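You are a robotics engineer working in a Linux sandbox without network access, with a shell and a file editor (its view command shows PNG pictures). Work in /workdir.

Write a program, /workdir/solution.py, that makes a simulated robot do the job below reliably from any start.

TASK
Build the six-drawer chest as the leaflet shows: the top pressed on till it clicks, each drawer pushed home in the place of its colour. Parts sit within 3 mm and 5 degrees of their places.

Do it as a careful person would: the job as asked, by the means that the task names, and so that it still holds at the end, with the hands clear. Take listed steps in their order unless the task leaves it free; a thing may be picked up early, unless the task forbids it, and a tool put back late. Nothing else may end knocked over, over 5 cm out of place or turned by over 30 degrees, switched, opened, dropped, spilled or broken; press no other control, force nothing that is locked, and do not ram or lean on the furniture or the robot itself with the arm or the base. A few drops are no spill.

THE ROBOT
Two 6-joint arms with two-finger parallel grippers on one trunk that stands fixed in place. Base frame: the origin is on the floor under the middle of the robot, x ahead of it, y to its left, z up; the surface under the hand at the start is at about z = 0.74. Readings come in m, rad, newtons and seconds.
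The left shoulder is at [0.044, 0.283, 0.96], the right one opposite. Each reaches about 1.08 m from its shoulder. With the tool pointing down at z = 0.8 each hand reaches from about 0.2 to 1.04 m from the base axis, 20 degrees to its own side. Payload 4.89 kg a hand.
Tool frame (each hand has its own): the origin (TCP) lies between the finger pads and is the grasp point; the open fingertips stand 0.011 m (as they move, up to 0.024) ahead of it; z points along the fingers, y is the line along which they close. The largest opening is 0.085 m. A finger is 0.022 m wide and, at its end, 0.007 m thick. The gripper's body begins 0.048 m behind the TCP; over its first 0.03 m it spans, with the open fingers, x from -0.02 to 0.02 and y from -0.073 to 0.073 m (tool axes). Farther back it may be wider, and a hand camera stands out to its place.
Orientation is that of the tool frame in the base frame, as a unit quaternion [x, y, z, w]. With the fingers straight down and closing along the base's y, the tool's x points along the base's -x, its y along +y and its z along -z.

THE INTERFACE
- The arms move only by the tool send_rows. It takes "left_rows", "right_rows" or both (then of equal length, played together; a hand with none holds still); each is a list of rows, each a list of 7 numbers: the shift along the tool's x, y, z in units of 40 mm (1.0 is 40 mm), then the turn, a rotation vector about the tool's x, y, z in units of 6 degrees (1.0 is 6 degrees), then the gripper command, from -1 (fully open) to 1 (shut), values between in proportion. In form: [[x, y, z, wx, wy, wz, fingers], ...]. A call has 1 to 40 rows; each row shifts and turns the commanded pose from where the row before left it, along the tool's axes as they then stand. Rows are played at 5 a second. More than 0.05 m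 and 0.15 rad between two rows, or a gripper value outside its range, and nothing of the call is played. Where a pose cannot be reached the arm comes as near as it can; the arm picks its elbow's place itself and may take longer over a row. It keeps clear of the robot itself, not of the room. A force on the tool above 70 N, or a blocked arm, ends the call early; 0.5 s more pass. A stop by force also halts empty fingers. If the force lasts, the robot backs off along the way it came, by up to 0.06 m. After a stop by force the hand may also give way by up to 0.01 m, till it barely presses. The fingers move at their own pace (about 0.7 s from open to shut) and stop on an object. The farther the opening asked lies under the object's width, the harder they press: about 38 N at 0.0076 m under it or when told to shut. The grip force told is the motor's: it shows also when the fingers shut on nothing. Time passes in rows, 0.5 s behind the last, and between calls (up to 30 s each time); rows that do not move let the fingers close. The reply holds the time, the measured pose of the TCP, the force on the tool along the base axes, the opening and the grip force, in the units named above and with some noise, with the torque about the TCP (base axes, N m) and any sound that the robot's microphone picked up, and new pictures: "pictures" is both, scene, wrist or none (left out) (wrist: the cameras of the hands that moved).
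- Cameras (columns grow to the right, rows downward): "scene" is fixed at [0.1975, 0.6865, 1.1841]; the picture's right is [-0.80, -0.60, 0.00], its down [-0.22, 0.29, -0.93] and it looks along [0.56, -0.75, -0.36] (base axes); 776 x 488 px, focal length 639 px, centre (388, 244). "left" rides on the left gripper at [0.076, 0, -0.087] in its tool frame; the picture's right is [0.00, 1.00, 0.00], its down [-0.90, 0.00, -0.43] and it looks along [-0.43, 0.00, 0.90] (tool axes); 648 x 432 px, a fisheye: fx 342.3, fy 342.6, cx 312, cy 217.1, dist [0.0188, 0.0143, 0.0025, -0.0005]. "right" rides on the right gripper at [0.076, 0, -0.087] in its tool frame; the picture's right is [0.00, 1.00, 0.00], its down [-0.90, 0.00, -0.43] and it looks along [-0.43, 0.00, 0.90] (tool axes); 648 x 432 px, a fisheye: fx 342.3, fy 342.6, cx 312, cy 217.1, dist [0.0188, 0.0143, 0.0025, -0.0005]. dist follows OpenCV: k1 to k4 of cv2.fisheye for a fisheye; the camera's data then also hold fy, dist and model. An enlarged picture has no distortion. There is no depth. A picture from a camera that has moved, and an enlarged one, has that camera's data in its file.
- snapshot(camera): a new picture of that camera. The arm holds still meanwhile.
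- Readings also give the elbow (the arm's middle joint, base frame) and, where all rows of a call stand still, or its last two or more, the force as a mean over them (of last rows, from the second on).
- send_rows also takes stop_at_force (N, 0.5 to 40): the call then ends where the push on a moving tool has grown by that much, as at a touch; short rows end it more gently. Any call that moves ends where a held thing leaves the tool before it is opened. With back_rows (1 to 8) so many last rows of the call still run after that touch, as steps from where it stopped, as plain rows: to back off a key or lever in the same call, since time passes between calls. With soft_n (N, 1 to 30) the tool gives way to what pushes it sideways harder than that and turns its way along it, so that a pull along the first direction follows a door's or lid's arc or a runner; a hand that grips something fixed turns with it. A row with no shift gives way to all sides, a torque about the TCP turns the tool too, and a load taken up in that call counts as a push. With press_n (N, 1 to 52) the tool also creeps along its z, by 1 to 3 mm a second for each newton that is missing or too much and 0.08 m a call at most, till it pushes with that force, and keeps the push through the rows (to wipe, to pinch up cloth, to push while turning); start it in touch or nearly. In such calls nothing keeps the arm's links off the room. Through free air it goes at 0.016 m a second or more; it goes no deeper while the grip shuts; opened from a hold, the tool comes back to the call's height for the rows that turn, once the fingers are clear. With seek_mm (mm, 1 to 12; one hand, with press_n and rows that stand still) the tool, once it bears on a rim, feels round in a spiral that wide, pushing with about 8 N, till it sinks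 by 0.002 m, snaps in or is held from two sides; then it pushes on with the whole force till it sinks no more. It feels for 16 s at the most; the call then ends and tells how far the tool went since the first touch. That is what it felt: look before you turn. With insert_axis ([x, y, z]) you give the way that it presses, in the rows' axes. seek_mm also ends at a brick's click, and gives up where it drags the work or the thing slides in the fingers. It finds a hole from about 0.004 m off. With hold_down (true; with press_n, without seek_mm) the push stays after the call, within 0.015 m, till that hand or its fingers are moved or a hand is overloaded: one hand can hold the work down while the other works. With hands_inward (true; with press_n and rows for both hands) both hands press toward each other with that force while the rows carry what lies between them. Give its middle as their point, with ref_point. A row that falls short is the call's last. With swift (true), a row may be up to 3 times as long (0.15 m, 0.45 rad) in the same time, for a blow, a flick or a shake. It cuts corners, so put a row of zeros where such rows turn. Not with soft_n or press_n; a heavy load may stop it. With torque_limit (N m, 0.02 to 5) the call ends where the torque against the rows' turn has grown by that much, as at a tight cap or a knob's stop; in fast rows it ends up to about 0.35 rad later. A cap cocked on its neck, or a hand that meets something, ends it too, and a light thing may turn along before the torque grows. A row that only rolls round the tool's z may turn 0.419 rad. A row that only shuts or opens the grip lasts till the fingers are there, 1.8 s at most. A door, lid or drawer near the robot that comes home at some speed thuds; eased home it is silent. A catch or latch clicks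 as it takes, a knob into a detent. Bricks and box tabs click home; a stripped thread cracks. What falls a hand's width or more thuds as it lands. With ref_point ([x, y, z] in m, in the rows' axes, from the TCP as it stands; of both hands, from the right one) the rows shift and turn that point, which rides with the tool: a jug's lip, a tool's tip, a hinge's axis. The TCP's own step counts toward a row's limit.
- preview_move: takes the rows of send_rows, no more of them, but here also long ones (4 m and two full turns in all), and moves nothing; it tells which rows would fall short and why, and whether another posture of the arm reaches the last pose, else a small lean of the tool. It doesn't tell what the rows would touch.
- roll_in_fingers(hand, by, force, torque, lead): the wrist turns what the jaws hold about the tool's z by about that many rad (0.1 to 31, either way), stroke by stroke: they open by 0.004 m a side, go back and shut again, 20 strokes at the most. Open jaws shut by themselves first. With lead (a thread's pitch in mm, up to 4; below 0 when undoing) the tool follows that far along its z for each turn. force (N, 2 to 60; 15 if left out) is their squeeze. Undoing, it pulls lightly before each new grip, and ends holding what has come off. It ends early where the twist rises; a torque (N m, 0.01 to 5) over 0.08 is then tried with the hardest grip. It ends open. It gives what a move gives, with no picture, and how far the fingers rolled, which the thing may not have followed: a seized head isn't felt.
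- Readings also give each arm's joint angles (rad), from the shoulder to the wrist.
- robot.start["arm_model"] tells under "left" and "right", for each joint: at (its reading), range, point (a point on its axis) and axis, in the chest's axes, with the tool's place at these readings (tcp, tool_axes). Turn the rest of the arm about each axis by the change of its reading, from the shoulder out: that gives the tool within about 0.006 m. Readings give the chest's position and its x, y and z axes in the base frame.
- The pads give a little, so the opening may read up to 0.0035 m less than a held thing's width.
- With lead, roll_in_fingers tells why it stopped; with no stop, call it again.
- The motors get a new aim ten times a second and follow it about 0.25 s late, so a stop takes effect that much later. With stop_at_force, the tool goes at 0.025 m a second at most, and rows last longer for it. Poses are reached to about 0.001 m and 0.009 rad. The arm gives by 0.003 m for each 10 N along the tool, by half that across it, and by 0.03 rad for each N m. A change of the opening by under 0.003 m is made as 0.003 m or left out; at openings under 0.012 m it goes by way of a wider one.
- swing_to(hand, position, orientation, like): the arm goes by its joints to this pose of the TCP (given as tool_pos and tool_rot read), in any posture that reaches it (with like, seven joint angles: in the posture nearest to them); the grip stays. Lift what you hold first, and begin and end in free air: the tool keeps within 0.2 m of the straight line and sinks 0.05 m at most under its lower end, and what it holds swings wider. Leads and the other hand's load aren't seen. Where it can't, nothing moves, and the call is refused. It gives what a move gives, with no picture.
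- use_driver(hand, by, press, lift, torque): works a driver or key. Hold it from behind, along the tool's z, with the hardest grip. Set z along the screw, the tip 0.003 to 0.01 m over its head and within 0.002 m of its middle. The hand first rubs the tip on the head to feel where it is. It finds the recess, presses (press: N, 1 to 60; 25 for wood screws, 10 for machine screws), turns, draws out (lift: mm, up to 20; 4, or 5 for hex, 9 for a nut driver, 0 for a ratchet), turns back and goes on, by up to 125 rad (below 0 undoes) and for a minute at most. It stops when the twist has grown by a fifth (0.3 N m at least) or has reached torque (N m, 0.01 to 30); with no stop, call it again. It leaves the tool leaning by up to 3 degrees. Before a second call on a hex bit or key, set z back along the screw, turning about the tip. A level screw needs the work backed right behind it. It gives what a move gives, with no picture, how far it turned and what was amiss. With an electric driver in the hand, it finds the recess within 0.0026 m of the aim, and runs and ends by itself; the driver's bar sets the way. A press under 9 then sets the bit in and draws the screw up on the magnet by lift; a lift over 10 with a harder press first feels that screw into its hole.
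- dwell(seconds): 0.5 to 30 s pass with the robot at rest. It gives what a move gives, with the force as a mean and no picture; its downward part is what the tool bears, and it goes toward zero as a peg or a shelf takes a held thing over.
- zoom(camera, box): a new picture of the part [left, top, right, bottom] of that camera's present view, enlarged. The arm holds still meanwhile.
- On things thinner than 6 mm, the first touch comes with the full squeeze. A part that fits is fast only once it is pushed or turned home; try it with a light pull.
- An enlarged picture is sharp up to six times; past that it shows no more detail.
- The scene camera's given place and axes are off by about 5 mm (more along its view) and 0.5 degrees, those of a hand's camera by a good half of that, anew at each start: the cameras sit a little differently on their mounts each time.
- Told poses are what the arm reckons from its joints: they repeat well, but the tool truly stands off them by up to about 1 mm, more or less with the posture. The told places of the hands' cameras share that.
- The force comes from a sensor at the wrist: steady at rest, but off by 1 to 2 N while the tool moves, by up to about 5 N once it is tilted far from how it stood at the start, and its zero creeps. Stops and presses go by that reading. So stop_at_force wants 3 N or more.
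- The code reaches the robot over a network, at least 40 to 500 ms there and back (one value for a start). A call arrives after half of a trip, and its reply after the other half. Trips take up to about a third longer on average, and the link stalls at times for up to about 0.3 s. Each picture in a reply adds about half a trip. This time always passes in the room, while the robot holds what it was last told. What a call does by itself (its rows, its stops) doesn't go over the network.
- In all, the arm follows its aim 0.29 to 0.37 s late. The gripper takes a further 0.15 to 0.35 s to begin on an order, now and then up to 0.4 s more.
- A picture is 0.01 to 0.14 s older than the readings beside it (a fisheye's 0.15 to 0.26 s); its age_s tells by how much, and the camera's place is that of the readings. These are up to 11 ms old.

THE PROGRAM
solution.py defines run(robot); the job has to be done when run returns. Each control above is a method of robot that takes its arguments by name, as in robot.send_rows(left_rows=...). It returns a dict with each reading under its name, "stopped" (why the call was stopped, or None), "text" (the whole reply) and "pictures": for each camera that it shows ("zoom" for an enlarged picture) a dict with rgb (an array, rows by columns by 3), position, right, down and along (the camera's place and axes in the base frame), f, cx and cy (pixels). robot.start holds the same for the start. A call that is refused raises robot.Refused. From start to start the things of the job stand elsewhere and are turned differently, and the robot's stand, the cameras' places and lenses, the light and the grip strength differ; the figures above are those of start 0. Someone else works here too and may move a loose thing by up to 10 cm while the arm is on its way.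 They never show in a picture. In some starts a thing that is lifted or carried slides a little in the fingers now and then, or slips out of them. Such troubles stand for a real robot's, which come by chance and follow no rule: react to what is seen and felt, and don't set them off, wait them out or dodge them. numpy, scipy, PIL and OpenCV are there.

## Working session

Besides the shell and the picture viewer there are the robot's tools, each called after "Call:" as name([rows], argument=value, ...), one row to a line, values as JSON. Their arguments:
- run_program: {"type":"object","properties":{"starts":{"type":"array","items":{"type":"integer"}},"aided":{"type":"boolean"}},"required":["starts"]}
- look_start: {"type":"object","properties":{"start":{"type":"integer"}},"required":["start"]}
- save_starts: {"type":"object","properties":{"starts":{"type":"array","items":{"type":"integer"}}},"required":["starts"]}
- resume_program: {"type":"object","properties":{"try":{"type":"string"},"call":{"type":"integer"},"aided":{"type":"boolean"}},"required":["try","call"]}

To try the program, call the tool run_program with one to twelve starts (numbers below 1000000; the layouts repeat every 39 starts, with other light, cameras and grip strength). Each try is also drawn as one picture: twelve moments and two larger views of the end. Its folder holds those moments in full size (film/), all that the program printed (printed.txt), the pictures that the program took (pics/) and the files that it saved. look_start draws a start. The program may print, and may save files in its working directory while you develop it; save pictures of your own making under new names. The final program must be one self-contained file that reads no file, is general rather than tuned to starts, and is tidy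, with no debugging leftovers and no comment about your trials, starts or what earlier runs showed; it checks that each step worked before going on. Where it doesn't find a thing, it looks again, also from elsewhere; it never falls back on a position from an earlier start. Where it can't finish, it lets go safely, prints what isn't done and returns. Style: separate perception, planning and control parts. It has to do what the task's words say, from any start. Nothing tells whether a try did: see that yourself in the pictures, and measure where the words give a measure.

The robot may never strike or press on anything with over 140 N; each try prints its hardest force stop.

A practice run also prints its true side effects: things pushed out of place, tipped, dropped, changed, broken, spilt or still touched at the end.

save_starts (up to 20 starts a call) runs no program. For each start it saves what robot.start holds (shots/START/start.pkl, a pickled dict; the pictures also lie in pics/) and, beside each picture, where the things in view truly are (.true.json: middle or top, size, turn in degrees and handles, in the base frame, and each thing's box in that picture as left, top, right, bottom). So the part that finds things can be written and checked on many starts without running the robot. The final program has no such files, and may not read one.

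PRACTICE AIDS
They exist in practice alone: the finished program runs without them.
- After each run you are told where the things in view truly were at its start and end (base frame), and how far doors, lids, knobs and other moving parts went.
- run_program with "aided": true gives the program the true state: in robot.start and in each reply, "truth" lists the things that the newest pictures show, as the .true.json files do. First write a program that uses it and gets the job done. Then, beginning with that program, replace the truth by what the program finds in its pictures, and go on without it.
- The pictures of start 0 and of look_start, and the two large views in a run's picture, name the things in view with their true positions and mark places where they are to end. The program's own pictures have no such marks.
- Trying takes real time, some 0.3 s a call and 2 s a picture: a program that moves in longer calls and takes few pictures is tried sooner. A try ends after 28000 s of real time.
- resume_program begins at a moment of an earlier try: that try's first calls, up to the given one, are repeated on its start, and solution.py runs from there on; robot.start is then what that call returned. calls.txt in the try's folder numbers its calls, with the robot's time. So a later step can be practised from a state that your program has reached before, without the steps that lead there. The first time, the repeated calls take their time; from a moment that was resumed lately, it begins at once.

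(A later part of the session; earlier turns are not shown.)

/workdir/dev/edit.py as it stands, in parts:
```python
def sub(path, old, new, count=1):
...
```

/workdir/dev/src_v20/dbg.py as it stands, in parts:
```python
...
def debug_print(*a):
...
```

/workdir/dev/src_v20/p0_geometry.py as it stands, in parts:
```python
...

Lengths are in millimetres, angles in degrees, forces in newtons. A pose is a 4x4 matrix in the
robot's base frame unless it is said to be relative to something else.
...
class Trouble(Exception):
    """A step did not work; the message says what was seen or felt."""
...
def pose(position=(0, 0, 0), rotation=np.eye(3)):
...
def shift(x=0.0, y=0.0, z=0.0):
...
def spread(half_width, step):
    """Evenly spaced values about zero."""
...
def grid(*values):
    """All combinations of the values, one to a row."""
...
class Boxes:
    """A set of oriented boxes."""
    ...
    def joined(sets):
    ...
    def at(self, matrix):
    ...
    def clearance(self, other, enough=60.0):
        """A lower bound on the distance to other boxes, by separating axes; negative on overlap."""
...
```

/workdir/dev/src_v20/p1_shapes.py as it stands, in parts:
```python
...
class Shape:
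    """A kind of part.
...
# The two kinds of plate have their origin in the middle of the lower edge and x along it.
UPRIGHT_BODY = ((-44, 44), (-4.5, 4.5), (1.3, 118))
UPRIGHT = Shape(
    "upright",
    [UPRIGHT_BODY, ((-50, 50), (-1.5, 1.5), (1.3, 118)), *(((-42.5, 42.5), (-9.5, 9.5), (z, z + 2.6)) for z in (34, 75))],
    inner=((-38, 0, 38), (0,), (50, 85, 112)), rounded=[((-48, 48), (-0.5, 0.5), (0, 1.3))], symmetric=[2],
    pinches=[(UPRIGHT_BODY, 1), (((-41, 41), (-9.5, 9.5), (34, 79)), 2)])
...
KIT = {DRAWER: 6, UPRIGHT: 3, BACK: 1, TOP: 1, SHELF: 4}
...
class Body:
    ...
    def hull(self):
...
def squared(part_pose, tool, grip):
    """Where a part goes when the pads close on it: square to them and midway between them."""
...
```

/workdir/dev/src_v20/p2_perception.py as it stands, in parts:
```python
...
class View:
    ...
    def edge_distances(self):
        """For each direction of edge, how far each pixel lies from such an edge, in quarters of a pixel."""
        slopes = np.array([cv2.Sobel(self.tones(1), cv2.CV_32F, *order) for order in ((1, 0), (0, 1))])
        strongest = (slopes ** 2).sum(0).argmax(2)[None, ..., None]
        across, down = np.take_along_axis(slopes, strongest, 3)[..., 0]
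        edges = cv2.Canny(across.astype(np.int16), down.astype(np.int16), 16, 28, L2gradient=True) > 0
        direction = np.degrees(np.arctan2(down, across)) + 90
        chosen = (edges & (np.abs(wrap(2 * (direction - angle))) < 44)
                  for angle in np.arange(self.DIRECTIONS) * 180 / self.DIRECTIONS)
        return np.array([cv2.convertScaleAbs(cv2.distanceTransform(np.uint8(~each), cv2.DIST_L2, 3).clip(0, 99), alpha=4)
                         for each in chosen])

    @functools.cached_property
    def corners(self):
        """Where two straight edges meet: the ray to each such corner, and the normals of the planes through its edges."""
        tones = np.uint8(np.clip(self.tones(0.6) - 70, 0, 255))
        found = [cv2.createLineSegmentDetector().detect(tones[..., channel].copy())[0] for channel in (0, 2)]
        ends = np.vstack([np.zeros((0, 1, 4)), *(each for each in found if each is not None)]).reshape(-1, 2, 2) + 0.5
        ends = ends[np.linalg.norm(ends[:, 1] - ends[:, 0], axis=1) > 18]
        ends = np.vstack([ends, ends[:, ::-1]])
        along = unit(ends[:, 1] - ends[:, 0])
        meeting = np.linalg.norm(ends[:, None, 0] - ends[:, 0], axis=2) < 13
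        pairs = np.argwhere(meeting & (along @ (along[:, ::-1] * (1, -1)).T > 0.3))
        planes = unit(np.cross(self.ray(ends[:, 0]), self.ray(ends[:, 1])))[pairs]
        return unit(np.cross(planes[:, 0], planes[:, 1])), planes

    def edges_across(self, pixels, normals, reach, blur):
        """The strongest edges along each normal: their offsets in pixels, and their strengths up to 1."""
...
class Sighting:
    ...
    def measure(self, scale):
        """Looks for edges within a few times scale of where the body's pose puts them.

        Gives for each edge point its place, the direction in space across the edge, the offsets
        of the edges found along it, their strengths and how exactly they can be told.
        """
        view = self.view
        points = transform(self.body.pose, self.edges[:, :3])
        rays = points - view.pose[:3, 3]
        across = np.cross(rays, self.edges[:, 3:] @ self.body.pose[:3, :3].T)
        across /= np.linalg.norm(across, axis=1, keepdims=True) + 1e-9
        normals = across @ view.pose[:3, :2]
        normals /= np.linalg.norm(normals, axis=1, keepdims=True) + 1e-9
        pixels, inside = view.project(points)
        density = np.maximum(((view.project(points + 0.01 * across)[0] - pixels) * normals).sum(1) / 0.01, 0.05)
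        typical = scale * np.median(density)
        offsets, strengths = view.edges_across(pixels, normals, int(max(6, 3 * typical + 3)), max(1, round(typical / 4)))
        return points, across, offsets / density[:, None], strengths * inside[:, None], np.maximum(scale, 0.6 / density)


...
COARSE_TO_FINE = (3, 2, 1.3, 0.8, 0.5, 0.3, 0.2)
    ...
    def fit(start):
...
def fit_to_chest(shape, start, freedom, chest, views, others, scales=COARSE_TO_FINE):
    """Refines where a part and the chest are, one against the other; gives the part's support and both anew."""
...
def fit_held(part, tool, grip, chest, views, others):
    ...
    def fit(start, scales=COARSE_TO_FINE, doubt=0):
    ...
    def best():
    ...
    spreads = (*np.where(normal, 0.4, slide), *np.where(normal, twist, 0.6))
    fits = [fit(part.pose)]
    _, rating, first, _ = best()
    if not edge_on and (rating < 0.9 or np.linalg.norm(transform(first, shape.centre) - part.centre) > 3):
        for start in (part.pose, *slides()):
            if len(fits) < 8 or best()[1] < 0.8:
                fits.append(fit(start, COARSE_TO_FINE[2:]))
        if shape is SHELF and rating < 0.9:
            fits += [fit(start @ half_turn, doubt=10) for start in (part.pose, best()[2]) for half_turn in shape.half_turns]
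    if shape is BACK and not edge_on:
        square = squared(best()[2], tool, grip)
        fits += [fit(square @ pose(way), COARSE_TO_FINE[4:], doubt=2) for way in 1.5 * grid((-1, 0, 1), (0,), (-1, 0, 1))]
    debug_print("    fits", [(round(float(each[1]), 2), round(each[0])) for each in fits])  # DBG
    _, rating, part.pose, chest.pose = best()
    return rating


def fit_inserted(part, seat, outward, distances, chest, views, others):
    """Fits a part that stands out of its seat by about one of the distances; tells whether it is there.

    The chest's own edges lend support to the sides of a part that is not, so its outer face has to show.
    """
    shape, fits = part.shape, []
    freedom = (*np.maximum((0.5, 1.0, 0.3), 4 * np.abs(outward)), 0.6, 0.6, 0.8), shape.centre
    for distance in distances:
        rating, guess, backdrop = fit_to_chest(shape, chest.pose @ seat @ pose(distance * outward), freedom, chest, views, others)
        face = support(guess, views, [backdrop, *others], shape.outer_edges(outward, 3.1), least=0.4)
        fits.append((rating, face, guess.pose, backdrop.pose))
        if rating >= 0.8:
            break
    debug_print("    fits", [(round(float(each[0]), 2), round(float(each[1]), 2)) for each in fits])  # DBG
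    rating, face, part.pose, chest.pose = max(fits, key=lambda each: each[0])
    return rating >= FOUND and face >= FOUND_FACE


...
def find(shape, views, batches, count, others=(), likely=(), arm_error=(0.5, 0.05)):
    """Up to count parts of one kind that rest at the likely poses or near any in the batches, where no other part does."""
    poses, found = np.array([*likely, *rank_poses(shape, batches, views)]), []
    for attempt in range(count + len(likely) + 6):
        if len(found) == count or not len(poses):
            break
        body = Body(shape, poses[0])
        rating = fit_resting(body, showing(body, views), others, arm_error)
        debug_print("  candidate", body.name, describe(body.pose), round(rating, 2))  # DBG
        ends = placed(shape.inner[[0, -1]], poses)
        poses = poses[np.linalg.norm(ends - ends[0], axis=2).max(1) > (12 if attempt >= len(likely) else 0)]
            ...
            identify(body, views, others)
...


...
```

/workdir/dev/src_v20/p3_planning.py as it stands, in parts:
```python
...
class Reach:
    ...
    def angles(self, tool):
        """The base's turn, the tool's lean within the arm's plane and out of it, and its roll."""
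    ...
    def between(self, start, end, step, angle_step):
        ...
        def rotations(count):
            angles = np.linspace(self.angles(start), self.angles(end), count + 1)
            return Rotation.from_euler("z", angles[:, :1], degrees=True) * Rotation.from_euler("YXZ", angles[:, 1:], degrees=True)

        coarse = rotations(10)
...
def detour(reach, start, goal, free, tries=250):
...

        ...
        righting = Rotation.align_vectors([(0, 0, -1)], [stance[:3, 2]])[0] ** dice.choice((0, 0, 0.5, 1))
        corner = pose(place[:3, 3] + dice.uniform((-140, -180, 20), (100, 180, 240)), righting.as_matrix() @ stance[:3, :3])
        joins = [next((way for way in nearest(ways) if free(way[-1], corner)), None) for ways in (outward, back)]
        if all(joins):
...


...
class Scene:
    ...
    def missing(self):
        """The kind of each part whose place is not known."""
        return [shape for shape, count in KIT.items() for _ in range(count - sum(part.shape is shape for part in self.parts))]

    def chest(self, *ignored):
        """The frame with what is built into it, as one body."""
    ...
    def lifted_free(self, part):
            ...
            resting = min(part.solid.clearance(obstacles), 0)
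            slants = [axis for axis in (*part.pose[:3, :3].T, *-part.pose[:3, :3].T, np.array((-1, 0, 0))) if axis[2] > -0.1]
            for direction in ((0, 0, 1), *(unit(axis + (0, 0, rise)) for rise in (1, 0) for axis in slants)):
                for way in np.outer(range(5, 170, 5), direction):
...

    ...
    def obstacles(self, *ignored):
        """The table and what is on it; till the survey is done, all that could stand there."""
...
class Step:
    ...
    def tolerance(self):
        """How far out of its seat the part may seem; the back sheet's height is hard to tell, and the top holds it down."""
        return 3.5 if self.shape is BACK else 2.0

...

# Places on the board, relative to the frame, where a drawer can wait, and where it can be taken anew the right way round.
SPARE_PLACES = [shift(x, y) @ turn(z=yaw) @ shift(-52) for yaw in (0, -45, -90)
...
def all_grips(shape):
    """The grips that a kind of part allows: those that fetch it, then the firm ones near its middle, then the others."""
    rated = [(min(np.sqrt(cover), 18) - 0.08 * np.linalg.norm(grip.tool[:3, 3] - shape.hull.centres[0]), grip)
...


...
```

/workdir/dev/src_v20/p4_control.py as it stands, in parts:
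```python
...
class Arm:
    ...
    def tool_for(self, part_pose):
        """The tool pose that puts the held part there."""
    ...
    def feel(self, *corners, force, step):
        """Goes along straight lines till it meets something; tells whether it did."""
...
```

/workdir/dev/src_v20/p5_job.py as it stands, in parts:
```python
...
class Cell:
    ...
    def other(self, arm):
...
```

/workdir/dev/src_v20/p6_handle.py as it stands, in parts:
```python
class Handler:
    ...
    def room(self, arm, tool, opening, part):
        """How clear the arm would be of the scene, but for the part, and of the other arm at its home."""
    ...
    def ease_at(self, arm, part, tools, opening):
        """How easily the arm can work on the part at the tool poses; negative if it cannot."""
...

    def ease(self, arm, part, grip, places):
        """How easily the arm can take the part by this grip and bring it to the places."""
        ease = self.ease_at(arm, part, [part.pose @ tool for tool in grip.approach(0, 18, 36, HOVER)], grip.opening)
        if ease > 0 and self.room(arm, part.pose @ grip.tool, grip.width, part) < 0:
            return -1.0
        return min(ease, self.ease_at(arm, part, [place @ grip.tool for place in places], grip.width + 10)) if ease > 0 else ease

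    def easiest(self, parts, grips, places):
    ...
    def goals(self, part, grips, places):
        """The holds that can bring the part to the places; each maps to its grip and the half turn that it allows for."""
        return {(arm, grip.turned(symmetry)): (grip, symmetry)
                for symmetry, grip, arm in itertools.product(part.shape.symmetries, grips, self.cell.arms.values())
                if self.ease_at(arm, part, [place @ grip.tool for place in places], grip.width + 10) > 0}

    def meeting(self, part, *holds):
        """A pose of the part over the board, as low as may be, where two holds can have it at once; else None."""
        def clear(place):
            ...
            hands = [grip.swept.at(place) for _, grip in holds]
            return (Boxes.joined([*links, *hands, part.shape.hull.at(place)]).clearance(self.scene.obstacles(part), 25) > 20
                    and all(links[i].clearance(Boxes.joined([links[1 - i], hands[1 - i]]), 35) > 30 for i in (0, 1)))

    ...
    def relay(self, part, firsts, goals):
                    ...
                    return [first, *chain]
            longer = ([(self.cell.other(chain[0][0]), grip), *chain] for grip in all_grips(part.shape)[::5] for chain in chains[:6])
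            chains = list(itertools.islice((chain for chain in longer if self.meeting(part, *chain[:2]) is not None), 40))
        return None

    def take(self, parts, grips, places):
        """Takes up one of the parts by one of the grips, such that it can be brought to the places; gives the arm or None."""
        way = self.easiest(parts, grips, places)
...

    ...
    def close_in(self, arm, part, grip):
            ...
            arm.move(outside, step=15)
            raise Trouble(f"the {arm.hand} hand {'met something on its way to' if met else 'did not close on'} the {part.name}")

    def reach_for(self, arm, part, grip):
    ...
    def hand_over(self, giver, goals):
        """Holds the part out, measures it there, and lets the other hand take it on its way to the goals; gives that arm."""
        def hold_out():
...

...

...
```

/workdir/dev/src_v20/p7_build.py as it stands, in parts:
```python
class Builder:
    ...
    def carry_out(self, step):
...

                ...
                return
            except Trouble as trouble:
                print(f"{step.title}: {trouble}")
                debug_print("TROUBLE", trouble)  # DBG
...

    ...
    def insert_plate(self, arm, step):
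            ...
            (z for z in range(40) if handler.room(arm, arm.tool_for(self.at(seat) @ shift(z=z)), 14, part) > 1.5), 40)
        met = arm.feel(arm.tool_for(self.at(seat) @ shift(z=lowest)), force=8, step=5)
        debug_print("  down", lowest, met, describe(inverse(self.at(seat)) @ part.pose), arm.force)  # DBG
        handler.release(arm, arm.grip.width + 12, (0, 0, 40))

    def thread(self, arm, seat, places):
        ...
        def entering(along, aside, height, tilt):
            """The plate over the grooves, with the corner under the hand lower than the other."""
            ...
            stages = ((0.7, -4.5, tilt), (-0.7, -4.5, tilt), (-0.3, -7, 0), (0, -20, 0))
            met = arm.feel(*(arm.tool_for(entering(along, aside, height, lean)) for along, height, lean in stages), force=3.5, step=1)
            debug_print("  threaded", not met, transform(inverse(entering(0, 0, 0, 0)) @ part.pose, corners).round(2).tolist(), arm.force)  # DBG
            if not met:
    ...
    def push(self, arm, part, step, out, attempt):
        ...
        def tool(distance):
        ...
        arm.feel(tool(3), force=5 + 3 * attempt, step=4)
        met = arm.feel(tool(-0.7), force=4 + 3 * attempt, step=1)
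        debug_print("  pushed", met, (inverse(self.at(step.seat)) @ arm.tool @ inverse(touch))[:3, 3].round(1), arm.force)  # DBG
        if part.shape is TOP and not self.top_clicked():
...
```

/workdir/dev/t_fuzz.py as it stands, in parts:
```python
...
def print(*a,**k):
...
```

```bash
cd /workdir && python3 - <<'E'
import sys; sys.path.insert(0,'dev')
from edit import *
f='p1_shapes.py'
sub(f,'''UPRIGHT_BODY = ((-44, 44), (-4.5, 4.5), (1.3, 118))
UPRIGHT = Shape(
    "upright",
    [UPRIGHT_BODY, ((-50, 50), (-1.5, 1.5), (1.3, 118)), *(((-42.5, 42.5), (-9.5, 9.5), (z, z + 2.6)) for z in (34, 75))],
''','''UPRIGHT_BODY, TONGUES = ((-44, 44), (-4.5, 4.5), (1.3, 118)), ((-50, 50), (-1.5, 1.5), (1.3, 118))
RIBS = [((-42.5, 42.5), (-9.5, 9.5), (z, z + 2.6)) for z in (34, 75)]
UPRIGHT = Shape(
    "upright", [UPRIGHT_BODY, TONGUES, *RIBS],
''')
f='p2_perception.py'
sub(f,'''        return np.array([cv2.convertScaleAbs(cv2.distanceTransform(np.uint8(~each), cv2.DIST_L2, 3).clip(0, 99), alpha=4)
                         for each in chosen])
''','''        distances = (cv2.distanceTransform(np.uint8(~each), cv2.DIST_L2, 3).clip(0, 99) for each in chosen)
        return np.array([cv2.convertScaleAbs(each, alpha=4) for each in distances])
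''')
sub(f,'"""Where two straight edges meet: the ray to each such corner, and the normals of the planes through its edges."""',
      '"""Where two straight edges meet: the ray to each corner, and the normals of the planes through its edges."""')
sub(f,'''        offsets, strengths = view.edges_across(pixels, normals, int(max(6, 3 * typical + 3)), max(1, round(typical / 4)))
''','''        reach, blur = int(max(6, 3 * typical + 3)), max(1, round(typical / 4))
        offsets, strengths = view.edges_across(pixels, normals, reach, blur)
''')
sub(f,'''            fits += [fit(start @ half_turn, doubt=10) for start in (part.pose, best()[2]) for half_turn in shape.half_turns]
''','''            fits += [fit(start @ half_turn, doubt=10)
                     for start in (part.pose, best()[2]) for half_turn in shape.half_turns]
''')
sub(f,'''        square = squared(best()[2], tool, grip)
        fits += [fit(square @ pose(way), COARSE_TO_FINE[4:], doubt=2) for way in 1.5 * grid((-1, 0, 1), (0,), (-1, 0, 1))]
''','''        square, nudges = squared(best()[2], tool, grip), grid(spread(1.5, 1.5), (0,), spread(1.5, 1.5))
        fits += [fit(square @ pose(nudge), COARSE_TO_FINE[4:], doubt=2) for nudge in nudges]
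''')
sub(f,'''        rating, guess, backdrop = fit_to_chest(shape, chest.pose @ seat @ pose(distance * outward), freedom, chest, views, others)
''','''        start = chest.pose @ seat @ pose(distance * outward)
        rating, guess, backdrop = fit_to_chest(shape, start, freedom, chest, views, others)
''')
sub(f,'"""Up to count parts of one kind that rest at the likely poses or near any in the batches, where no other part does."""',
      '"""Up to count parts of one kind that rest at the likely poses or near any in the batches, clear of the others."""')
f='p3_planning.py'
sub(f,'''            angles = np.linspace(self.angles(start), self.angles(end), count + 1)
            return Rotation.from_euler("z", angles[:, :1], degrees=True) * Rotation.from_euler("YXZ", angles[:, 1:], degrees=True)
''','''            swings, bends = np.hsplit(np.linspace(self.angles(start), self.angles(end), count + 1), [1])
            return Rotation.from_euler("z", swings, degrees=True) * Rotation.from_euler("YXZ", bends, degrees=True)
''')
sub(f,'''        corner = pose(place[:3, 3] + dice.uniform((-140, -180, 20), (100, 180, 240)), righting.as_matrix() @ stance[:3, :3])
''','''        position = place[:3, 3] + dice.uniform((-140, -180, 20), (100, 180, 240))
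        corner = pose(position, righting.as_matrix() @ stance[:3, :3])
''')
sub(f,'''        return [shape for shape, count in KIT.items() for _ in range(count - sum(part.shape is shape for part in self.parts))]
''','''        known = [part.shape for part in self.parts]
        return [shape for shape, count in KIT.items() for _ in range(count - known.count(shape))]
''')
sub(f,'''            slants = [axis for axis in (*part.pose[:3, :3].T, *-part.pose[:3, :3].T, np.array((-1, 0, 0))) if axis[2] > -0.1]
''','''            axes = part.pose[:3, :3].T
            slants = [axis for axis in (*axes, *-axes, np.array((-1, 0, 0))) if axis[2] > -0.1]
''')
sub(f,'''"""How far out of its seat the part may seem; the back sheet's height is hard to tell, and the top holds it down."""''',
      '''"""How far out of its seat the part may seem; the back sheet is hard to gauge, and the top holds it down."""''')
sub(f,'# Places on the board, relative to the frame, where a drawer can wait, and where it can be taken anew the right way round.',
      '# Places relative to the frame where a drawer can wait, and where it can be taken anew the right way round.')
sub(f,'"""The grips that a kind of part allows: those that fetch it, then the firm ones near its middle, then the others."""',
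      '"""The grips that a kind of part allows: those that fetch it, the firm ones near its middle, then the others."""')
f='p6_handle.py'
sub(f,'''        if ease > 0 and self.room(arm, part.pose @ grip.tool, grip.width, part) < 0:
            return -1.0
        return min(ease, self.ease_at(arm, part, [place @ grip.tool for place in places], grip.width + 10)) if ease > 0 else ease
''','''        if ease <= 0 or self.room(arm, part.pose @ grip.tool, grip.width, part) < 0:
            return -1.0
        return min(ease, self.carrying_ease(arm, part, grip, places))
''')
sub(f,'''    def ease(self, arm, part, grip, places):''','''    def carrying_ease(self, arm, part, grip, places):
        return self.ease_at(arm, part, [place @ grip.tool for place in places], grip.width + 10)

    def ease(self, arm, part, grip, places):''')
sub(f,'''                if self.ease_at(arm, part, [place @ grip.tool for place in places], grip.width + 10) > 0}''',
      '''                if self.carrying_ease(arm, part, grip, places) > 0}''')
sub(f,'"""The holds that can bring the part to the places; each maps to its grip and the half turn that it allows for."""',
      '"""The holds that can bring the part to the places; each maps to its grip and the half turn it allows for."""')
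sub(f,'''            return (Boxes.joined([*links, *hands, part.shape.hull.at(place)]).clearance(self.scene.obstacles(part), 25) > 20
''','''            moving = Boxes.joined([*links, *hands, part.shape.hull.at(place)])
            return (moving.clearance(self.scene.obstacles(part), 25) > 20
''')
sub(f,'''            longer = ([(self.cell.other(chain[0][0]), grip), *chain] for grip in all_grips(part.shape)[::5] for chain in chains[:6])
            chains = list(itertools.islice((chain for chain in longer if self.meeting(part, *chain[:2]) is not None), 40))
''','''            longer = ([(self.cell.other(chain[0][0]), grip), *chain]
                      for grip in all_grips(part.shape)[::5] for chain in chains[:6])
            workable = (chain for chain in longer if self.meeting(part, *chain[:2]) is not None)
            chains = list(itertools.islice(workable, 40))
''')
sub(f,'"""Takes up one of the parts by one of the grips, such that it can be brought to the places; gives the arm or None."""',
      '"""Takes up one of the parts by one of the grips, so that it can go to the places; gives the arm or None."""')
sub(f,'''            raise Trouble(f"the {arm.hand} hand {'met something on its way to' if met else 'did not close on'} the {part.name}")
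''','''            mishap = "met something on its way to" if met else "did not close on"
            raise Trouble(f"the {arm.hand} hand {mishap} the {part.name}")
''')
sub(f,'"""Holds the part out, measures it there, and lets the other hand take it on its way to the goals; gives that arm."""',
      '"""Holds the part out, measures it, and lets the other hand take it on its way to the goals; gives that arm."""')
f='p7_build.py'
sub(f,'''            met = arm.feel(*(arm.tool_for(entering(along, aside, height, lean)) for along, height, lean in stages), force=3.5, step=1)
''','''            way = [arm.tool_for(entering(along, aside, height, lean)) for along, height, lean in stages]
            met = arm.feel(*way, force=3.5, step=1)
''')
sub(f,'''        met = arm.feel(arm.tool_for(self.at(seat) @ shift(z=lowest)), force=8, step=5)
        debug_print("  down", lowest, met,''','''        arm.feel(arm.tool_for(self.at(seat) @ shift(z=lowest)), force=8, step=5)
        debug_print("  down", lowest,''')
sub(f,'''        met = arm.feel(tool(-0.7), force=4 + 3 * attempt, step=1)
        debug_print("  pushed", met,''','''        arm.feel(tool(-0.7), force=4 + 3 * attempt, step=1)
        debug_print("  pushed",''')
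sub(f,'''    except Trouble as trouble:
        print(f"Stopping: {trouble}")''','''    except Exception as trouble:    # whatever it is, the hands have to end empty and clear
        print(f"Stopping: {trouble}")
        import traceback; debug_print(traceback.format_exc())  # DBG''')
sub('p0_geometry.py','''Lengths are in millimetres,''','''The hands' cameras find the frame, the parts and the leaflet, by fitting the edges of the kit's
shapes to enlarged pictures. Each part is then fetched, measured in the fingers against the frame,
put in by feel, and looked at in its place before the next one follows. After any trouble the hands
are freed, all parts are looked for afresh, and the step is tried again.

Lengths are in millimetres,''')
E
awk 'length>120 && !/# DBG$/{print FILENAME":"FNR": "$0}' src/p[0-9]_*.py; cp /tmp/a.txt /tmp/a_old.txt; cp /tmp/b.txt /tmp/b_old.txt; grep -n "\.ease(" src/*.py | cut -c1-170; export OMP_NUM_THREADS=1; sh dev/plan_all.sh > /tmp/new.txt 2>&1; diff <(cat /tmp/a_old.txt /tmp/b_old.txt | awk '{$6="";print}') <(awk '{$6="";print}' /tmp/new.txt) && echo SAME
```

```text
src/p6_handle.py:40:            return liking * grip.merit * self.ease(arm, part, grip, [lifted[part], *places])
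src/p6_handle.py:99:                      if grip not in self.tried and self.ease(arm, part, grip, [lifted]) > least_ease)
src/p6_handle.py:115:            if (askew not in self.tried and self.ease(arm, sheet, askew, [*rising, shift(z=HOVER) @ rising[-1]]) > 0
SAME
```

```bash
cd /workdir && rm -rf dev/src_v20 && cp -r src dev/src_v20 && python3 dev/build.py final && cp solution.py dev/solution_v20.py && python3 dev/build.py
```

```text
2479 lines
2597 lines
```

Call:
run_program(starts=[117,118,119,120,121,122,123,124,125,126])

```text
start 117: the program ran to its end; ended at 1133 s after 553 calls; force stops 0; side effects: none; picture: runs/038_start117/film.png
truly, at the start (base frame, m): ribbed upright middle [0.85, 0.09, 0.811], turned -90.0 degrees; ribbed upright middle [0.85, 0.152, 0.811], turned -90.0 degrees; ribbed upright middle [0.85, 0.214, 0.811], turned -90.0 degrees; back sheet middle [0.83, 0.291, 0.811], turned 0.0 degrees; chest shelf middle [0.672, 0.052, 0.763], turned -90.0 degrees; chest shelf middle [0.672, 0.138, 0.763], turned -90.0 degrees; chest shelf middle [0.672, 0.224, 0.763], turned -90.0 degrees; chest shelf middle [0.672, 0.31, 0.763], turned -90.0 degrees; small yellow drawer middle [0.849, -0.312, 0.77], turned -90.0 degrees; small blue drawer middle [0.679, -0.22, 0.77], turned -90.0 degrees; small blue drawer middle [0.644, -0.493, 0.77], turned -84.0 degrees; small red drawer middle [0.849, -0.22, 0.77], turned -90.0 degrees; small red drawer middle [0.679, -0.404, 0.77], turned -90.0 degrees; small yellow drawer middle [0.679, -0.312, 0.77], turned -90.0 degrees; chest top middle [0.661, -0.07, 0.77], turned -90.0 degrees; chest frame middle [0.816, -0.07, 0.821], turned -90.0 degrees
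truly, at the end (base frame, m): ribbed upright middle [0.816, -0.136, 0.821], turned -90.0 degrees; ribbed upright middle [0.816, -0.071, 0.821], turned -90.0 degrees; ribbed upright middle [0.816, -0.005, 0.821], turned -90.0 degrees; back sheet middle [0.872, -0.07, 0.821], turned -90.0 degrees; chest shelf middle [0.813, -0.037, 0.799], turned -90.0 degrees; chest shelf middle [0.814, -0.102, 0.799], turned -90.0 degrees; chest shelf middle [0.814, -0.037, 0.84], turned -90.0 degrees; chest shelf middle [0.814, -0.103, 0.84], turned -90.0 degrees; small yellow drawer middle [0.802, -0.038, 0.78], turned -90.0 degrees; small blue drawer middle [0.803, -0.103, 0.78], turned -90.0 degrees; small blue drawer middle [0.803, -0.036, 0.821], turned -90.0 degrees; small red drawer middle [0.802, -0.037, 0.862], turned -90.0 degrees; small red drawer middle [0.803, -0.104, 0.821], turned -90.0 degrees; small yellow drawer middle [0.802, -0.103, 0.862], turned -90.0 degrees; chest top middle [0.817, -0.07, 0.9], turned -90.0 degrees
the bottom right drawer: the blue drawer is no longer where it was
The chest is built.

start 118: the program ran to its end; ended at 1466 s after 685 calls; force stops 0; side effects: none; picture: runs/038_start118/film.png
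truly, at the start (base frame, m): ribbed upright middle [0.9, 0.04, 0.811], turned -90.0 degrees; ribbed upright middle [0.9, 0.102, 0.811], turned -90.0 degrees; ribbed upright middle [0.9, 0.164, 0.811], turned -90.0 degrees; back sheet middle [0.88, 0.241, 0.811], turned 0.0 degrees; chest shelf middle [0.722, 0.002, 0.763], turned -90.0 degrees; chest shelf middle [0.722, 0.088, 0.763], turned -90.0 degrees; chest shelf middle [0.722, 0.174, 0.763], turned -90.0 degrees; chest shelf middle [0.722, 0.26, 0.763], turned -90.0 degrees; small yellow drawer middle [0.899, -0.362, 0.77], turned -90.0 degrees; small blue drawer middle [0.687, -0.287, 0.77], turned 90.0 degrees; small blue drawer middle [0.894, -0.494, 0.77], turned -96.0 degrees; small red drawer middle [0.899, -0.27, 0.77], turned -90.0 degrees; small red drawer middle [0.684, -0.489, 0.77], turned 53.0 degrees; small yellow drawer middle [0.729, -0.362, 0.77], turned -90.0 degrees; chest top middle [0.676, -0.14, 0.77], turned 100.0 degrees; chest kit board middle [0.805, -0.12, 0.758], turned -90.0 degrees
truly, at the end (base frame, m): ribbed upright middle [0.866, -0.187, 0.821], turned -90.0 degrees; ribbed upright middle [0.866, -0.121, 0.821], turned -90.0 degrees; ribbed upright middle [0.866, -0.055, 0.821], turned -90.0 degrees; back sheet middle [0.922, -0.12, 0.821], turned -90.0 degrees; chest shelf middle [0.864, -0.088, 0.799], turned -90.0 degrees; chest shelf middle [0.864, -0.154, 0.799], turned -90.0 degrees; chest shelf middle [0.864, -0.088, 0.84], turned -90.0 degrees; chest shelf middle [0.864, -0.153, 0.84], turned -90.0 degrees; small yellow drawer middle [0.852, -0.153, 0.862], turned -90.0 degrees; small blue drawer middle [0.852, -0.087, 0.821], turned -89.0 degrees; small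 blue drawer middle [0.853, -0.154, 0.78], turned -90.0 degrees; small red drawer middle [0.852, -0.087, 0.862], turned -90.0 degrees; small red drawer middle [0.853, -0.153, 0.821], turned -90.0 degrees; small yellow drawer middle [0.852, -0.088, 0.78], turned -90.0 degrees; chest top middle [0.867, -0.12, 0.9], turned -90.0 degrees
the upper left shelf: the shelf slipped out of the left hand
the bottom left drawer: the yellow drawer is no longer where it was
the bottom left drawer: the yellow drawer slipped out of the right hand
the top left drawer: the red drawer slipped out of the right hand
the top right drawer: the yellow drawer slipped out of the right hand
The chest is built.

start 119: the program ran to its end; ended at 1051 s after 530 calls; force stops 0; side effects: none; picture: runs/038_start119/film.png
truly, at the start (base frame, m): ribbed upright middle [0.9, 0.14, 0.811], turned -90.0 degrees; ribbed upright middle [0.9, 0.202, 0.811], turned -90.0 degrees; ribbed upright middle [0.9, 0.264, 0.811], turned -90.0 degrees; back sheet middle [0.88, 0.341, 0.811], turned 0.0 degrees; chest shelf middle [0.722, 0.102, 0.763], turned -90.0 degrees; chest shelf middle [0.722, 0.188, 0.763], turned -90.0 degrees; chest shelf middle [0.722, 0.274, 0.763], turned -90.0 degrees; chest shelf middle [0.722, 0.36, 0.763], turned -90.0 degrees; small yellow drawer middle [0.899, -0.262, 0.77], turned -90.0 degrees; small blue drawer middle [0.729, -0.17, 0.77], turned -90.0 degrees; small blue drawer middle [0.908, -0.417, 0.77], turned -81.0 degrees; small red drawer middle [0.899, -0.17, 0.77], turned -90.0 degrees; small red drawer middle [0.687, -0.414, 0.77], turned -76.0 degrees; small yellow drawer middle [0.729, -0.262, 0.77], turned -90.0 degrees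; chest top middle [0.711, -0.02, 0.77], turned -90.0 degrees
truly, at the end (base frame, m): ribbed upright middle [0.866, -0.086, 0.821], turned -90.0 degrees; ribbed upright middle [0.866, -0.02, 0.821], turned -90.0 degrees; ribbed upright middle [0.866, 0.046, 0.821], turned -90.0 degrees; back sheet middle [0.922, -0.019, 0.821], turned -90.0 degrees; chest shelf middle [0.863, 0.012, 0.799], turned -90.0 degrees; chest shelf middle [0.863, -0.053, 0.799], turned -90.0 degrees; chest shelf middle [0.863, 0.013, 0.84], turned -90.0 degrees; chest shelf middle [0.864, -0.054, 0.84], turned -90.0 degrees; small yellow drawer middle [0.852, 0.013, 0.78], turned -90.0 degrees; small blue drawer middle [0.852, -0.052, 0.78], turned -89.0 degrees; small blue drawer middle [0.851, 0.012, 0.821], turned -90.0 degrees; small red drawer middle [0.852, -0.053, 0.821], turned -90.0 degrees; small red drawer middle [0.852, 0.014, 0.862], turned -90.0 degrees; small yellow drawer middle [0.852, -0.053, 0.862], turned -90.0 degrees; chest top middle [0.867, -0.02, 0.901], turned -90.0 degrees
The chest is built.

start 120: the program ran to its end; ended at 1301 s after 553 calls; force stops 0; side effects: none; picture: runs/038_start120/film.png
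truly, at the start (base frame, m): ribbed upright middle [0.9, 0.14, 0.811], turned -90.0 degrees; ribbed upright middle [0.9, 0.202, 0.811], turned -90.0 degrees; ribbed upright middle [0.9, 0.264, 0.811], turned -90.0 degrees; back sheet middle [0.88, 0.341, 0.811], turned 0.0 degrees; chest shelf middle [0.722, 0.102, 0.763], turned -90.0 degrees; chest shelf middle [0.722, 0.188, 0.763], turned -90.0 degrees; chest shelf middle [0.722, 0.274, 0.763], turned -90.0 degrees; chest shelf middle [0.722, 0.36, 0.763], turned -90.0 degrees; small yellow drawer middle [0.899, -0.262, 0.77], turned -90.0 degrees; small blue drawer middle [0.729, -0.17, 0.77], turned -90.0 degrees; small blue drawer middle [0.921, -0.379, 0.77], turned -147.0 degrees; small red drawer middle [0.899, -0.17, 0.77], turned -90.0 degrees; small red drawer middle [0.699, -0.376, 0.77], turned 174.0 degrees; small yellow drawer middle [0.697, -0.257, 0.77], turned -90.0 degrees; chest top middle [0.711, -0.02, 0.77], turned -90.0 degrees; chest kit board middle [0.805, -0.02, 0.758], turned -90.0 degrees
truly, at the end (base frame, m): ribbed upright middle [0.865, -0.086, 0.821], turned -90.0 degrees; ribbed upright middle [0.865, -0.02, 0.821], turned -90.0 degrees; ribbed upright middle [0.866, 0.046, 0.821], turned -90.0 degrees; back sheet middle [0.922, -0.02, 0.821], turned -90.0 degrees; chest shelf middle [0.863, 0.013, 0.799], turned -90.0 degrees; chest shelf middle [0.864, -0.053, 0.799], turned -90.0 degrees; chest shelf middle [0.864, 0.012, 0.84], turned -90.0 degrees; chest shelf middle [0.864, -0.054, 0.84], turned -90.0 degrees; small yellow drawer middle [0.852, 0.013, 0.78], turned -90.0 degrees; small blue drawer middle [0.852, -0.053, 0.78], turned -90.0 degrees; small blue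 drawer middle [0.852, 0.014, 0.821], turned -90.0 degrees; small red drawer middle [0.852, 0.014, 0.862], turned -90.0 degrees; small red drawer middle [0.852, -0.053, 0.821], turned -90.0 degrees; small yellow drawer middle [0.852, -0.053, 0.862], turned -90.0 degrees; chest top middle [0.867, -0.02, 0.901], turned -90.0 degrees
the back sheet: the back sheet slipped out of the left hand
the middle right drawer: the red drawer slipped out of the right hand
The chest is built.

start 121: the program ran to its end; ended at 1063 s after 537 calls; force stops 0; side effects: none; picture: runs/038_start121/film.png
truly, at the start (base frame, m): ribbed upright middle [0.9, 0.14, 0.811], turned -90.0 degrees; ribbed upright middle [0.9, 0.202, 0.811], turned -90.0 degrees; ribbed upright middle [0.9, 0.264, 0.811], turned -90.0 degrees; back sheet middle [0.88, 0.341, 0.811], turned 0.0 degrees; chest shelf middle [0.722, 0.102, 0.763], turned -90.0 degrees; chest shelf middle [0.722, 0.188, 0.763], turned -90.0 degrees; chest shelf middle [0.722, 0.274, 0.763], turned -90.0 degrees; chest shelf middle [0.722, 0.36, 0.763], turned -90.0 degrees; small yellow drawer middle [0.899, -0.262, 0.77], turned -90.0 degrees; small blue drawer middle [0.729, -0.17, 0.77], turned -90.0 degrees; small blue drawer middle [0.899, -0.354, 0.77], turned -90.0 degrees; small red drawer middle [0.899, -0.17, 0.77], turned -90.0 degrees; small red drawer middle [0.767, -0.387, 0.77], turned 2.0 degrees; small yellow drawer middle [0.664, -0.285, 0.77], turned -161.0 degrees; chest top middle [0.711, -0.02, 0.77], turned -90.0 degrees; chest kit board middle [0.805, -0.02, 0.758], turned -90.0 degrees
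truly, at the end (base frame, m): ribbed upright middle [0.866, -0.087, 0.821], turned -90.0 degrees; ribbed upright middle [0.866, -0.021, 0.821], turned -90.0 degrees; ribbed upright middle [0.866, 0.045, 0.821], turned -90.0 degrees; back sheet middle [0.922, -0.021, 0.821], turned -90.0 degrees; chest shelf middle [0.864, 0.013, 0.799], turned -90.0 degrees; chest shelf middle [0.863, -0.054, 0.799], turned -90.0 degrees; chest shelf middle [0.863, 0.013, 0.84], turned -90.0 degrees; chest shelf middle [0.864, -0.053, 0.84], turned -90.0 degrees; small yellow drawer middle [0.852, 0.012, 0.78], turned -90.0 degrees; small blue drawer middle [0.851, -0.053, 0.78], turned -90.0 degrees; small blue drawer middle [0.852, 0.012, 0.821], turned -90.0 degrees; small red drawer middle [0.852, 0.013, 0.862], turned -90.0 degrees; small red drawer middle [0.852, -0.054, 0.821], turned -90.0 degrees; small yellow drawer middle [0.852, -0.054, 0.862], turned -90.0 degrees; chest top middle [0.867, -0.02, 0.9], turned -90.0 degrees
the upper left shelf: the shelf slipped out of the left hand
The chest is built.

start 122: the program ran to its end; ended at 1159 s after 558 calls; force stops 0; side effects: none; picture: runs/038_start122/film.png
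truly, at the start (base frame, m): ribbed upright middle [0.9, 0.14, 0.811], turned -90.0 degrees; ribbed upright middle [0.9, 0.202, 0.811], turned -90.0 degrees; ribbed upright middle [0.9, 0.264, 0.811], turned -90.0 degrees; back sheet middle [0.88, 0.341, 0.811], turned 0.0 degrees; chest shelf middle [0.722, 0.102, 0.763], turned -90.0 degrees; chest shelf middle [0.722, 0.188, 0.763], turned -90.0 degrees; chest shelf middle [0.722, 0.274, 0.763], turned -90.0 degrees; chest shelf middle [0.722, 0.36, 0.763], turned -90.0 degrees; small yellow drawer middle [0.899, -0.262, 0.77], turned -90.0 degrees; small blue drawer middle [0.729, -0.17, 0.77], turned -90.0 degrees; small blue drawer middle [0.947, -0.408, 0.77], turned -8.0 degrees; small red drawer middle [0.875, -0.174, 0.77], turned 86.0 degrees; small red drawer middle [0.719, -0.407, 0.77], turned -23.0 degrees; small yellow drawer middle [0.693, -0.27, 0.77], turned 85.0 degrees; chest top middle [0.711, -0.02, 0.77], turned -90.0 degrees
truly, at the end (base frame, m): ribbed upright middle [0.866, -0.086, 0.821], turned -90.0 degrees; ribbed upright middle [0.866, -0.021, 0.821], turned -90.0 degrees; ribbed upright middle [0.866, 0.045, 0.821], turned -90.0 degrees; back sheet middle [0.923, -0.02, 0.821], turned -90.0 degrees; chest shelf middle [0.864, 0.013, 0.799], turned -90.0 degrees; chest shelf middle [0.864, -0.053, 0.799], turned -90.0 degrees; chest shelf middle [0.864, 0.013, 0.84], turned -90.0 degrees; chest shelf middle [0.864, -0.053, 0.84], turned -90.0 degrees; small yellow drawer middle [0.853, 0.012, 0.78], turned -90.0 degrees; small blue drawer middle [0.853, -0.053, 0.78], turned -90.0 degrees; small blue drawer middle [0.853, 0.012, 0.821], turned -90.0 degrees; small red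 drawer middle [0.852, -0.053, 0.821], turned -90.0 degrees; small red drawer middle [0.853, 0.013, 0.862], turned -90.0 degrees; small yellow drawer middle [0.853, -0.053, 0.862], turned -90.0 degrees; chest top middle [0.867, -0.02, 0.901], turned -90.0 degrees
the top: the top slipped out of the right hand
the middle left drawer: the blue drawer slipped out of the right hand
The chest is built.

start 123: the program ran to its end; ended at 1136 s after 548 calls; force stops 0; side effects: none; picture: runs/038_start123/film.png
truly, at the start (base frame, m): ribbed upright middle [0.85, 0.14, 0.811], turned -90.0 degrees; ribbed upright middle [0.85, 0.202, 0.811], turned -90.0 degrees; ribbed upright middle [0.85, 0.264, 0.811], turned -90.0 degrees; back sheet middle [0.83, 0.341, 0.811], turned 0.0 degrees; chest shelf middle [0.672, 0.102, 0.763], turned -90.0 degrees; chest shelf middle [0.672, 0.188, 0.763], turned -90.0 degrees; chest shelf middle [0.672, 0.274, 0.763], turned -90.0 degrees; chest shelf middle [0.672, 0.36, 0.763], turned -90.0 degrees; small yellow drawer middle [0.828, -0.256, 0.77], turned -88.0 degrees; small blue drawer middle [0.679, -0.17, 0.77], turned -90.0 degrees; small blue drawer middle [0.8, -0.43, 0.77], turned 46.0 degrees; small red drawer middle [0.849, -0.17, 0.77], turned -90.0 degrees; small red drawer middle [0.645, -0.386, 0.77], turned -28.0 degrees; small yellow drawer middle [0.679, -0.262, 0.77], turned -90.0 degrees; chest top middle [0.661, -0.02, 0.77], turned -90.0 degrees; chest frame middle [0.816, -0.02, 0.821], turned -90.0 degrees
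truly, at the end (base frame, m): ribbed upright middle [0.815, -0.086, 0.821], turned -90.0 degrees; ribbed upright middle [0.815, -0.021, 0.821], turned -90.0 degrees; ribbed upright middle [0.815, 0.045, 0.821], turned -90.0 degrees; back sheet middle [0.872, -0.02, 0.821], turned -90.0 degrees; chest shelf middle [0.813, 0.013, 0.799], turned -90.0 degrees; chest shelf middle [0.813, -0.053, 0.799], turned -90.0 degrees; chest shelf middle [0.813, -0.053, 0.84], turned -90.0 degrees; chest shelf middle [0.814, 0.013, 0.84], turned -90.0 degrees; small yellow drawer middle [0.802, 0.013, 0.78], turned -90.0 degrees; small blue drawer middle [0.802, -0.054, 0.78], turned -90.0 degrees; small blue drawer middle [0.802, 0.013, 0.821], turned -90.0 degrees; small red drawer middle [0.802, 0.013, 0.862], turned -90.0 degrees; small red drawer middle [0.802, -0.052, 0.821], turned -90.0 degrees; small yellow drawer middle [0.802, -0.053, 0.862], turned -90.0 degrees; chest top middle [0.816, -0.02, 0.9], turned -90.0 degrees
the upper left shelf: the shelf slipped out of the left hand
The chest is built.

start 124: the program ran to its end; ended at 1304 s after 605 calls; force stops 0; side effects: none; picture: runs/038_start124/film.png
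truly, at the start (base frame, m): ribbed upright middle [0.9, 0.09, 0.811], turned -90.0 degrees; ribbed upright middle [0.9, 0.152, 0.811], turned -90.0 degrees; ribbed upright middle [0.9, 0.214, 0.811], turned -90.0 degrees; back sheet middle [0.88, 0.291, 0.811], turned 0.0 degrees; chest shelf middle [0.722, 0.052, 0.763], turned -90.0 degrees; chest shelf middle [0.722, 0.138, 0.763], turned -90.0 degrees; chest shelf middle [0.722, 0.224, 0.763], turned -90.0 degrees; chest shelf middle [0.722, 0.31, 0.763], turned -90.0 degrees; small yellow drawer middle [0.899, -0.312, 0.77], turned -90.0 degrees; small blue drawer middle [0.729, -0.22, 0.77], turned -90.0 degrees; small blue drawer middle [0.9, -0.448, 0.77], turned -111.0 degrees; small red drawer middle [0.899, -0.22, 0.77], turned -90.0 degrees; small red drawer middle [0.671, -0.451, 0.77], turned 43.0 degrees; small yellow drawer middle [0.68, -0.327, 0.77], turned 89.0 degrees; chest top middle [0.711, -0.07, 0.77], turned -90.0 degrees; chest kit board middle [0.805, -0.07, 0.758], turned -90.0 degrees
truly, at the end (base frame, m): ribbed upright middle [0.866, -0.136, 0.821], turned -90.0 degrees; ribbed upright middle [0.865, -0.07, 0.821], turned -90.0 degrees; ribbed upright middle [0.866, -0.005, 0.821], turned -90.0 degrees; back sheet middle [0.922, -0.07, 0.821], turned -90.0 degrees; chest shelf middle [0.864, -0.037, 0.799], turned -90.0 degrees; chest shelf middle [0.864, -0.103, 0.799], turned -90.0 degrees; chest shelf middle [0.864, -0.038, 0.84], turned -90.0 degrees; chest shelf middle [0.864, -0.104, 0.84], turned -90.0 degrees; small yellow drawer middle [0.852, -0.038, 0.78], turned -90.0 degrees; small blue drawer middle [0.852, -0.102, 0.78], turned -90.0 degrees; small blue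 drawer middle [0.852, -0.037, 0.821], turned -90.0 degrees; small red drawer middle [0.852, -0.037, 0.862], turned -90.0 degrees; small red drawer middle [0.852, -0.104, 0.821], turned -90.0 degrees; small yellow drawer middle [0.851, -0.103, 0.862], turned -90.0 degrees; chest top middle [0.867, -0.07, 0.9], turned -90.0 degrees
the lower left shelf: the shelf slipped out of the left hand
the bottom right drawer: the blue drawer slipped out of the right hand
the middle left drawer: the blue drawer slipped out of the right hand
The chest is built.

start 125: the program ran to its end; ended at 1093 s after 531 calls; force stops 0; side effects: none; picture: runs/038_start125/film.png
truly, at the start (base frame, m): ribbed upright middle [0.9, 0.14, 0.811], turned -90.0 degrees; ribbed upright middle [0.9, 0.202, 0.811], turned -90.0 degrees; ribbed upright middle [0.9, 0.264, 0.811], turned -90.0 degrees; back sheet middle [0.88, 0.341, 0.811], turned 0.0 degrees; chest shelf middle [0.722, 0.102, 0.763], turned -90.0 degrees; chest shelf middle [0.722, 0.188, 0.763], turned -90.0 degrees; chest shelf middle [0.722, 0.274, 0.763], turned -90.0 degrees; chest shelf middle [0.722, 0.36, 0.763], turned -90.0 degrees; small yellow drawer middle [0.899, -0.262, 0.77], turned -90.0 degrees; small blue drawer middle [0.729, -0.17, 0.77], turned -90.0 degrees; small blue drawer middle [0.882, -0.414, 0.77], turned -93.0 degrees; small red drawer middle [0.899, -0.17, 0.77], turned -90.0 degrees; small red drawer middle [0.69, -0.433, 0.77], turned 93.0 degrees; small yellow drawer middle [0.707, -0.312, 0.77], turned 103.0 degrees; chest top middle [0.711, -0.02, 0.77], turned -90.0 degrees
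truly, at the end (base frame, m): ribbed upright middle [0.866, -0.086, 0.821], turned -90.0 degrees; ribbed upright middle [0.866, -0.02, 0.821], turned -90.0 degrees; ribbed upright middle [0.866, 0.046, 0.821], turned -90.0 degrees; back sheet middle [0.922, -0.021, 0.821], turned -90.0 degrees; chest shelf middle [0.864, 0.013, 0.799], turned -90.0 degrees; chest shelf middle [0.864, -0.053, 0.799], turned -90.0 degrees; chest shelf middle [0.864, 0.014, 0.84], turned -90.0 degrees; chest shelf middle [0.864, -0.052, 0.84], turned -90.0 degrees; small yellow drawer middle [0.853, 0.013, 0.78], turned -90.0 degrees; small blue drawer middle [0.852, -0.053, 0.78], turned -90.0 degrees; small blue drawer middle [0.852, 0.013, 0.821], turned -90.0 degrees; small red drawer middle [0.852, -0.053, 0.821], turned -90.0 degrees; small red drawer middle [0.853, 0.014, 0.862], turned -90.0 degrees; small yellow drawer middle [0.852, -0.053, 0.862], turned -90.0 degrees; chest top middle [0.867, -0.02, 0.9], turned -90.0 degrees
The chest is built.

start 126: the program ran to its end; ended at 1030 s after 503 calls; force stops 0; side effects: none; picture: runs/038_start126/film.png
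truly, at the start (base frame, m): ribbed upright middle [0.9, 0.14, 0.811], turned -90.0 degrees; ribbed upright middle [0.9, 0.202, 0.811], turned -90.0 degrees; ribbed upright middle [0.9, 0.264, 0.811], turned -90.0 degrees; back sheet middle [0.88, 0.341, 0.811], turned 0.0 degrees; chest shelf middle [0.722, 0.102, 0.763], turned -90.0 degrees; chest shelf middle [0.722, 0.188, 0.763], turned -90.0 degrees; chest shelf middle [0.722, 0.274, 0.763], turned -90.0 degrees; chest shelf middle [0.722, 0.36, 0.763], turned -90.0 degrees; small yellow drawer middle [0.899, -0.262, 0.77], turned -90.0 degrees; small blue drawer middle [0.729, -0.17, 0.77], turned -90.0 degrees; small blue drawer middle [0.901, -0.423, 0.77], turned 56.0 degrees; small red drawer middle [0.899, -0.17, 0.77], turned -90.0 degrees; small red drawer middle [0.742, -0.429, 0.77], turned -120.0 degrees; small yellow drawer middle [0.729, -0.262, 0.77], turned -90.0 degrees; chest top middle [0.711, -0.02, 0.77], turned -90.0 degrees
truly, at the end (base frame, m): ribbed upright middle [0.866, -0.087, 0.821], turned -90.0 degrees; ribbed upright middle [0.866, -0.02, 0.821], turned -90.0 degrees; ribbed upright middle [0.865, 0.046, 0.821], turned -90.0 degrees; back sheet middle [0.922, -0.021, 0.821], turned -90.0 degrees; chest shelf middle [0.864, 0.013, 0.799], turned -90.0 degrees; chest shelf middle [0.864, -0.053, 0.799], turned -90.0 degrees; chest shelf middle [0.864, 0.013, 0.84], turned -90.0 degrees; chest shelf middle [0.864, -0.054, 0.84], turned -90.0 degrees; small yellow drawer middle [0.852, 0.013, 0.78], turned -90.0 degrees; small blue drawer middle [0.852, -0.053, 0.78], turned -90.0 degrees; small blue drawer middle [0.852, 0.014, 0.821], turned -90.0 degrees; small red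 drawer middle [0.852, 0.013, 0.862], turned -90.0 degrees; small red drawer middle [0.852, -0.052, 0.821], turned -90.0 degrees; small yellow drawer middle [0.852, -0.053, 0.862], turned -90.0 degrees; chest top middle [0.867, -0.02, 0.901], turned -90.0 degrees
The chest is built.
```

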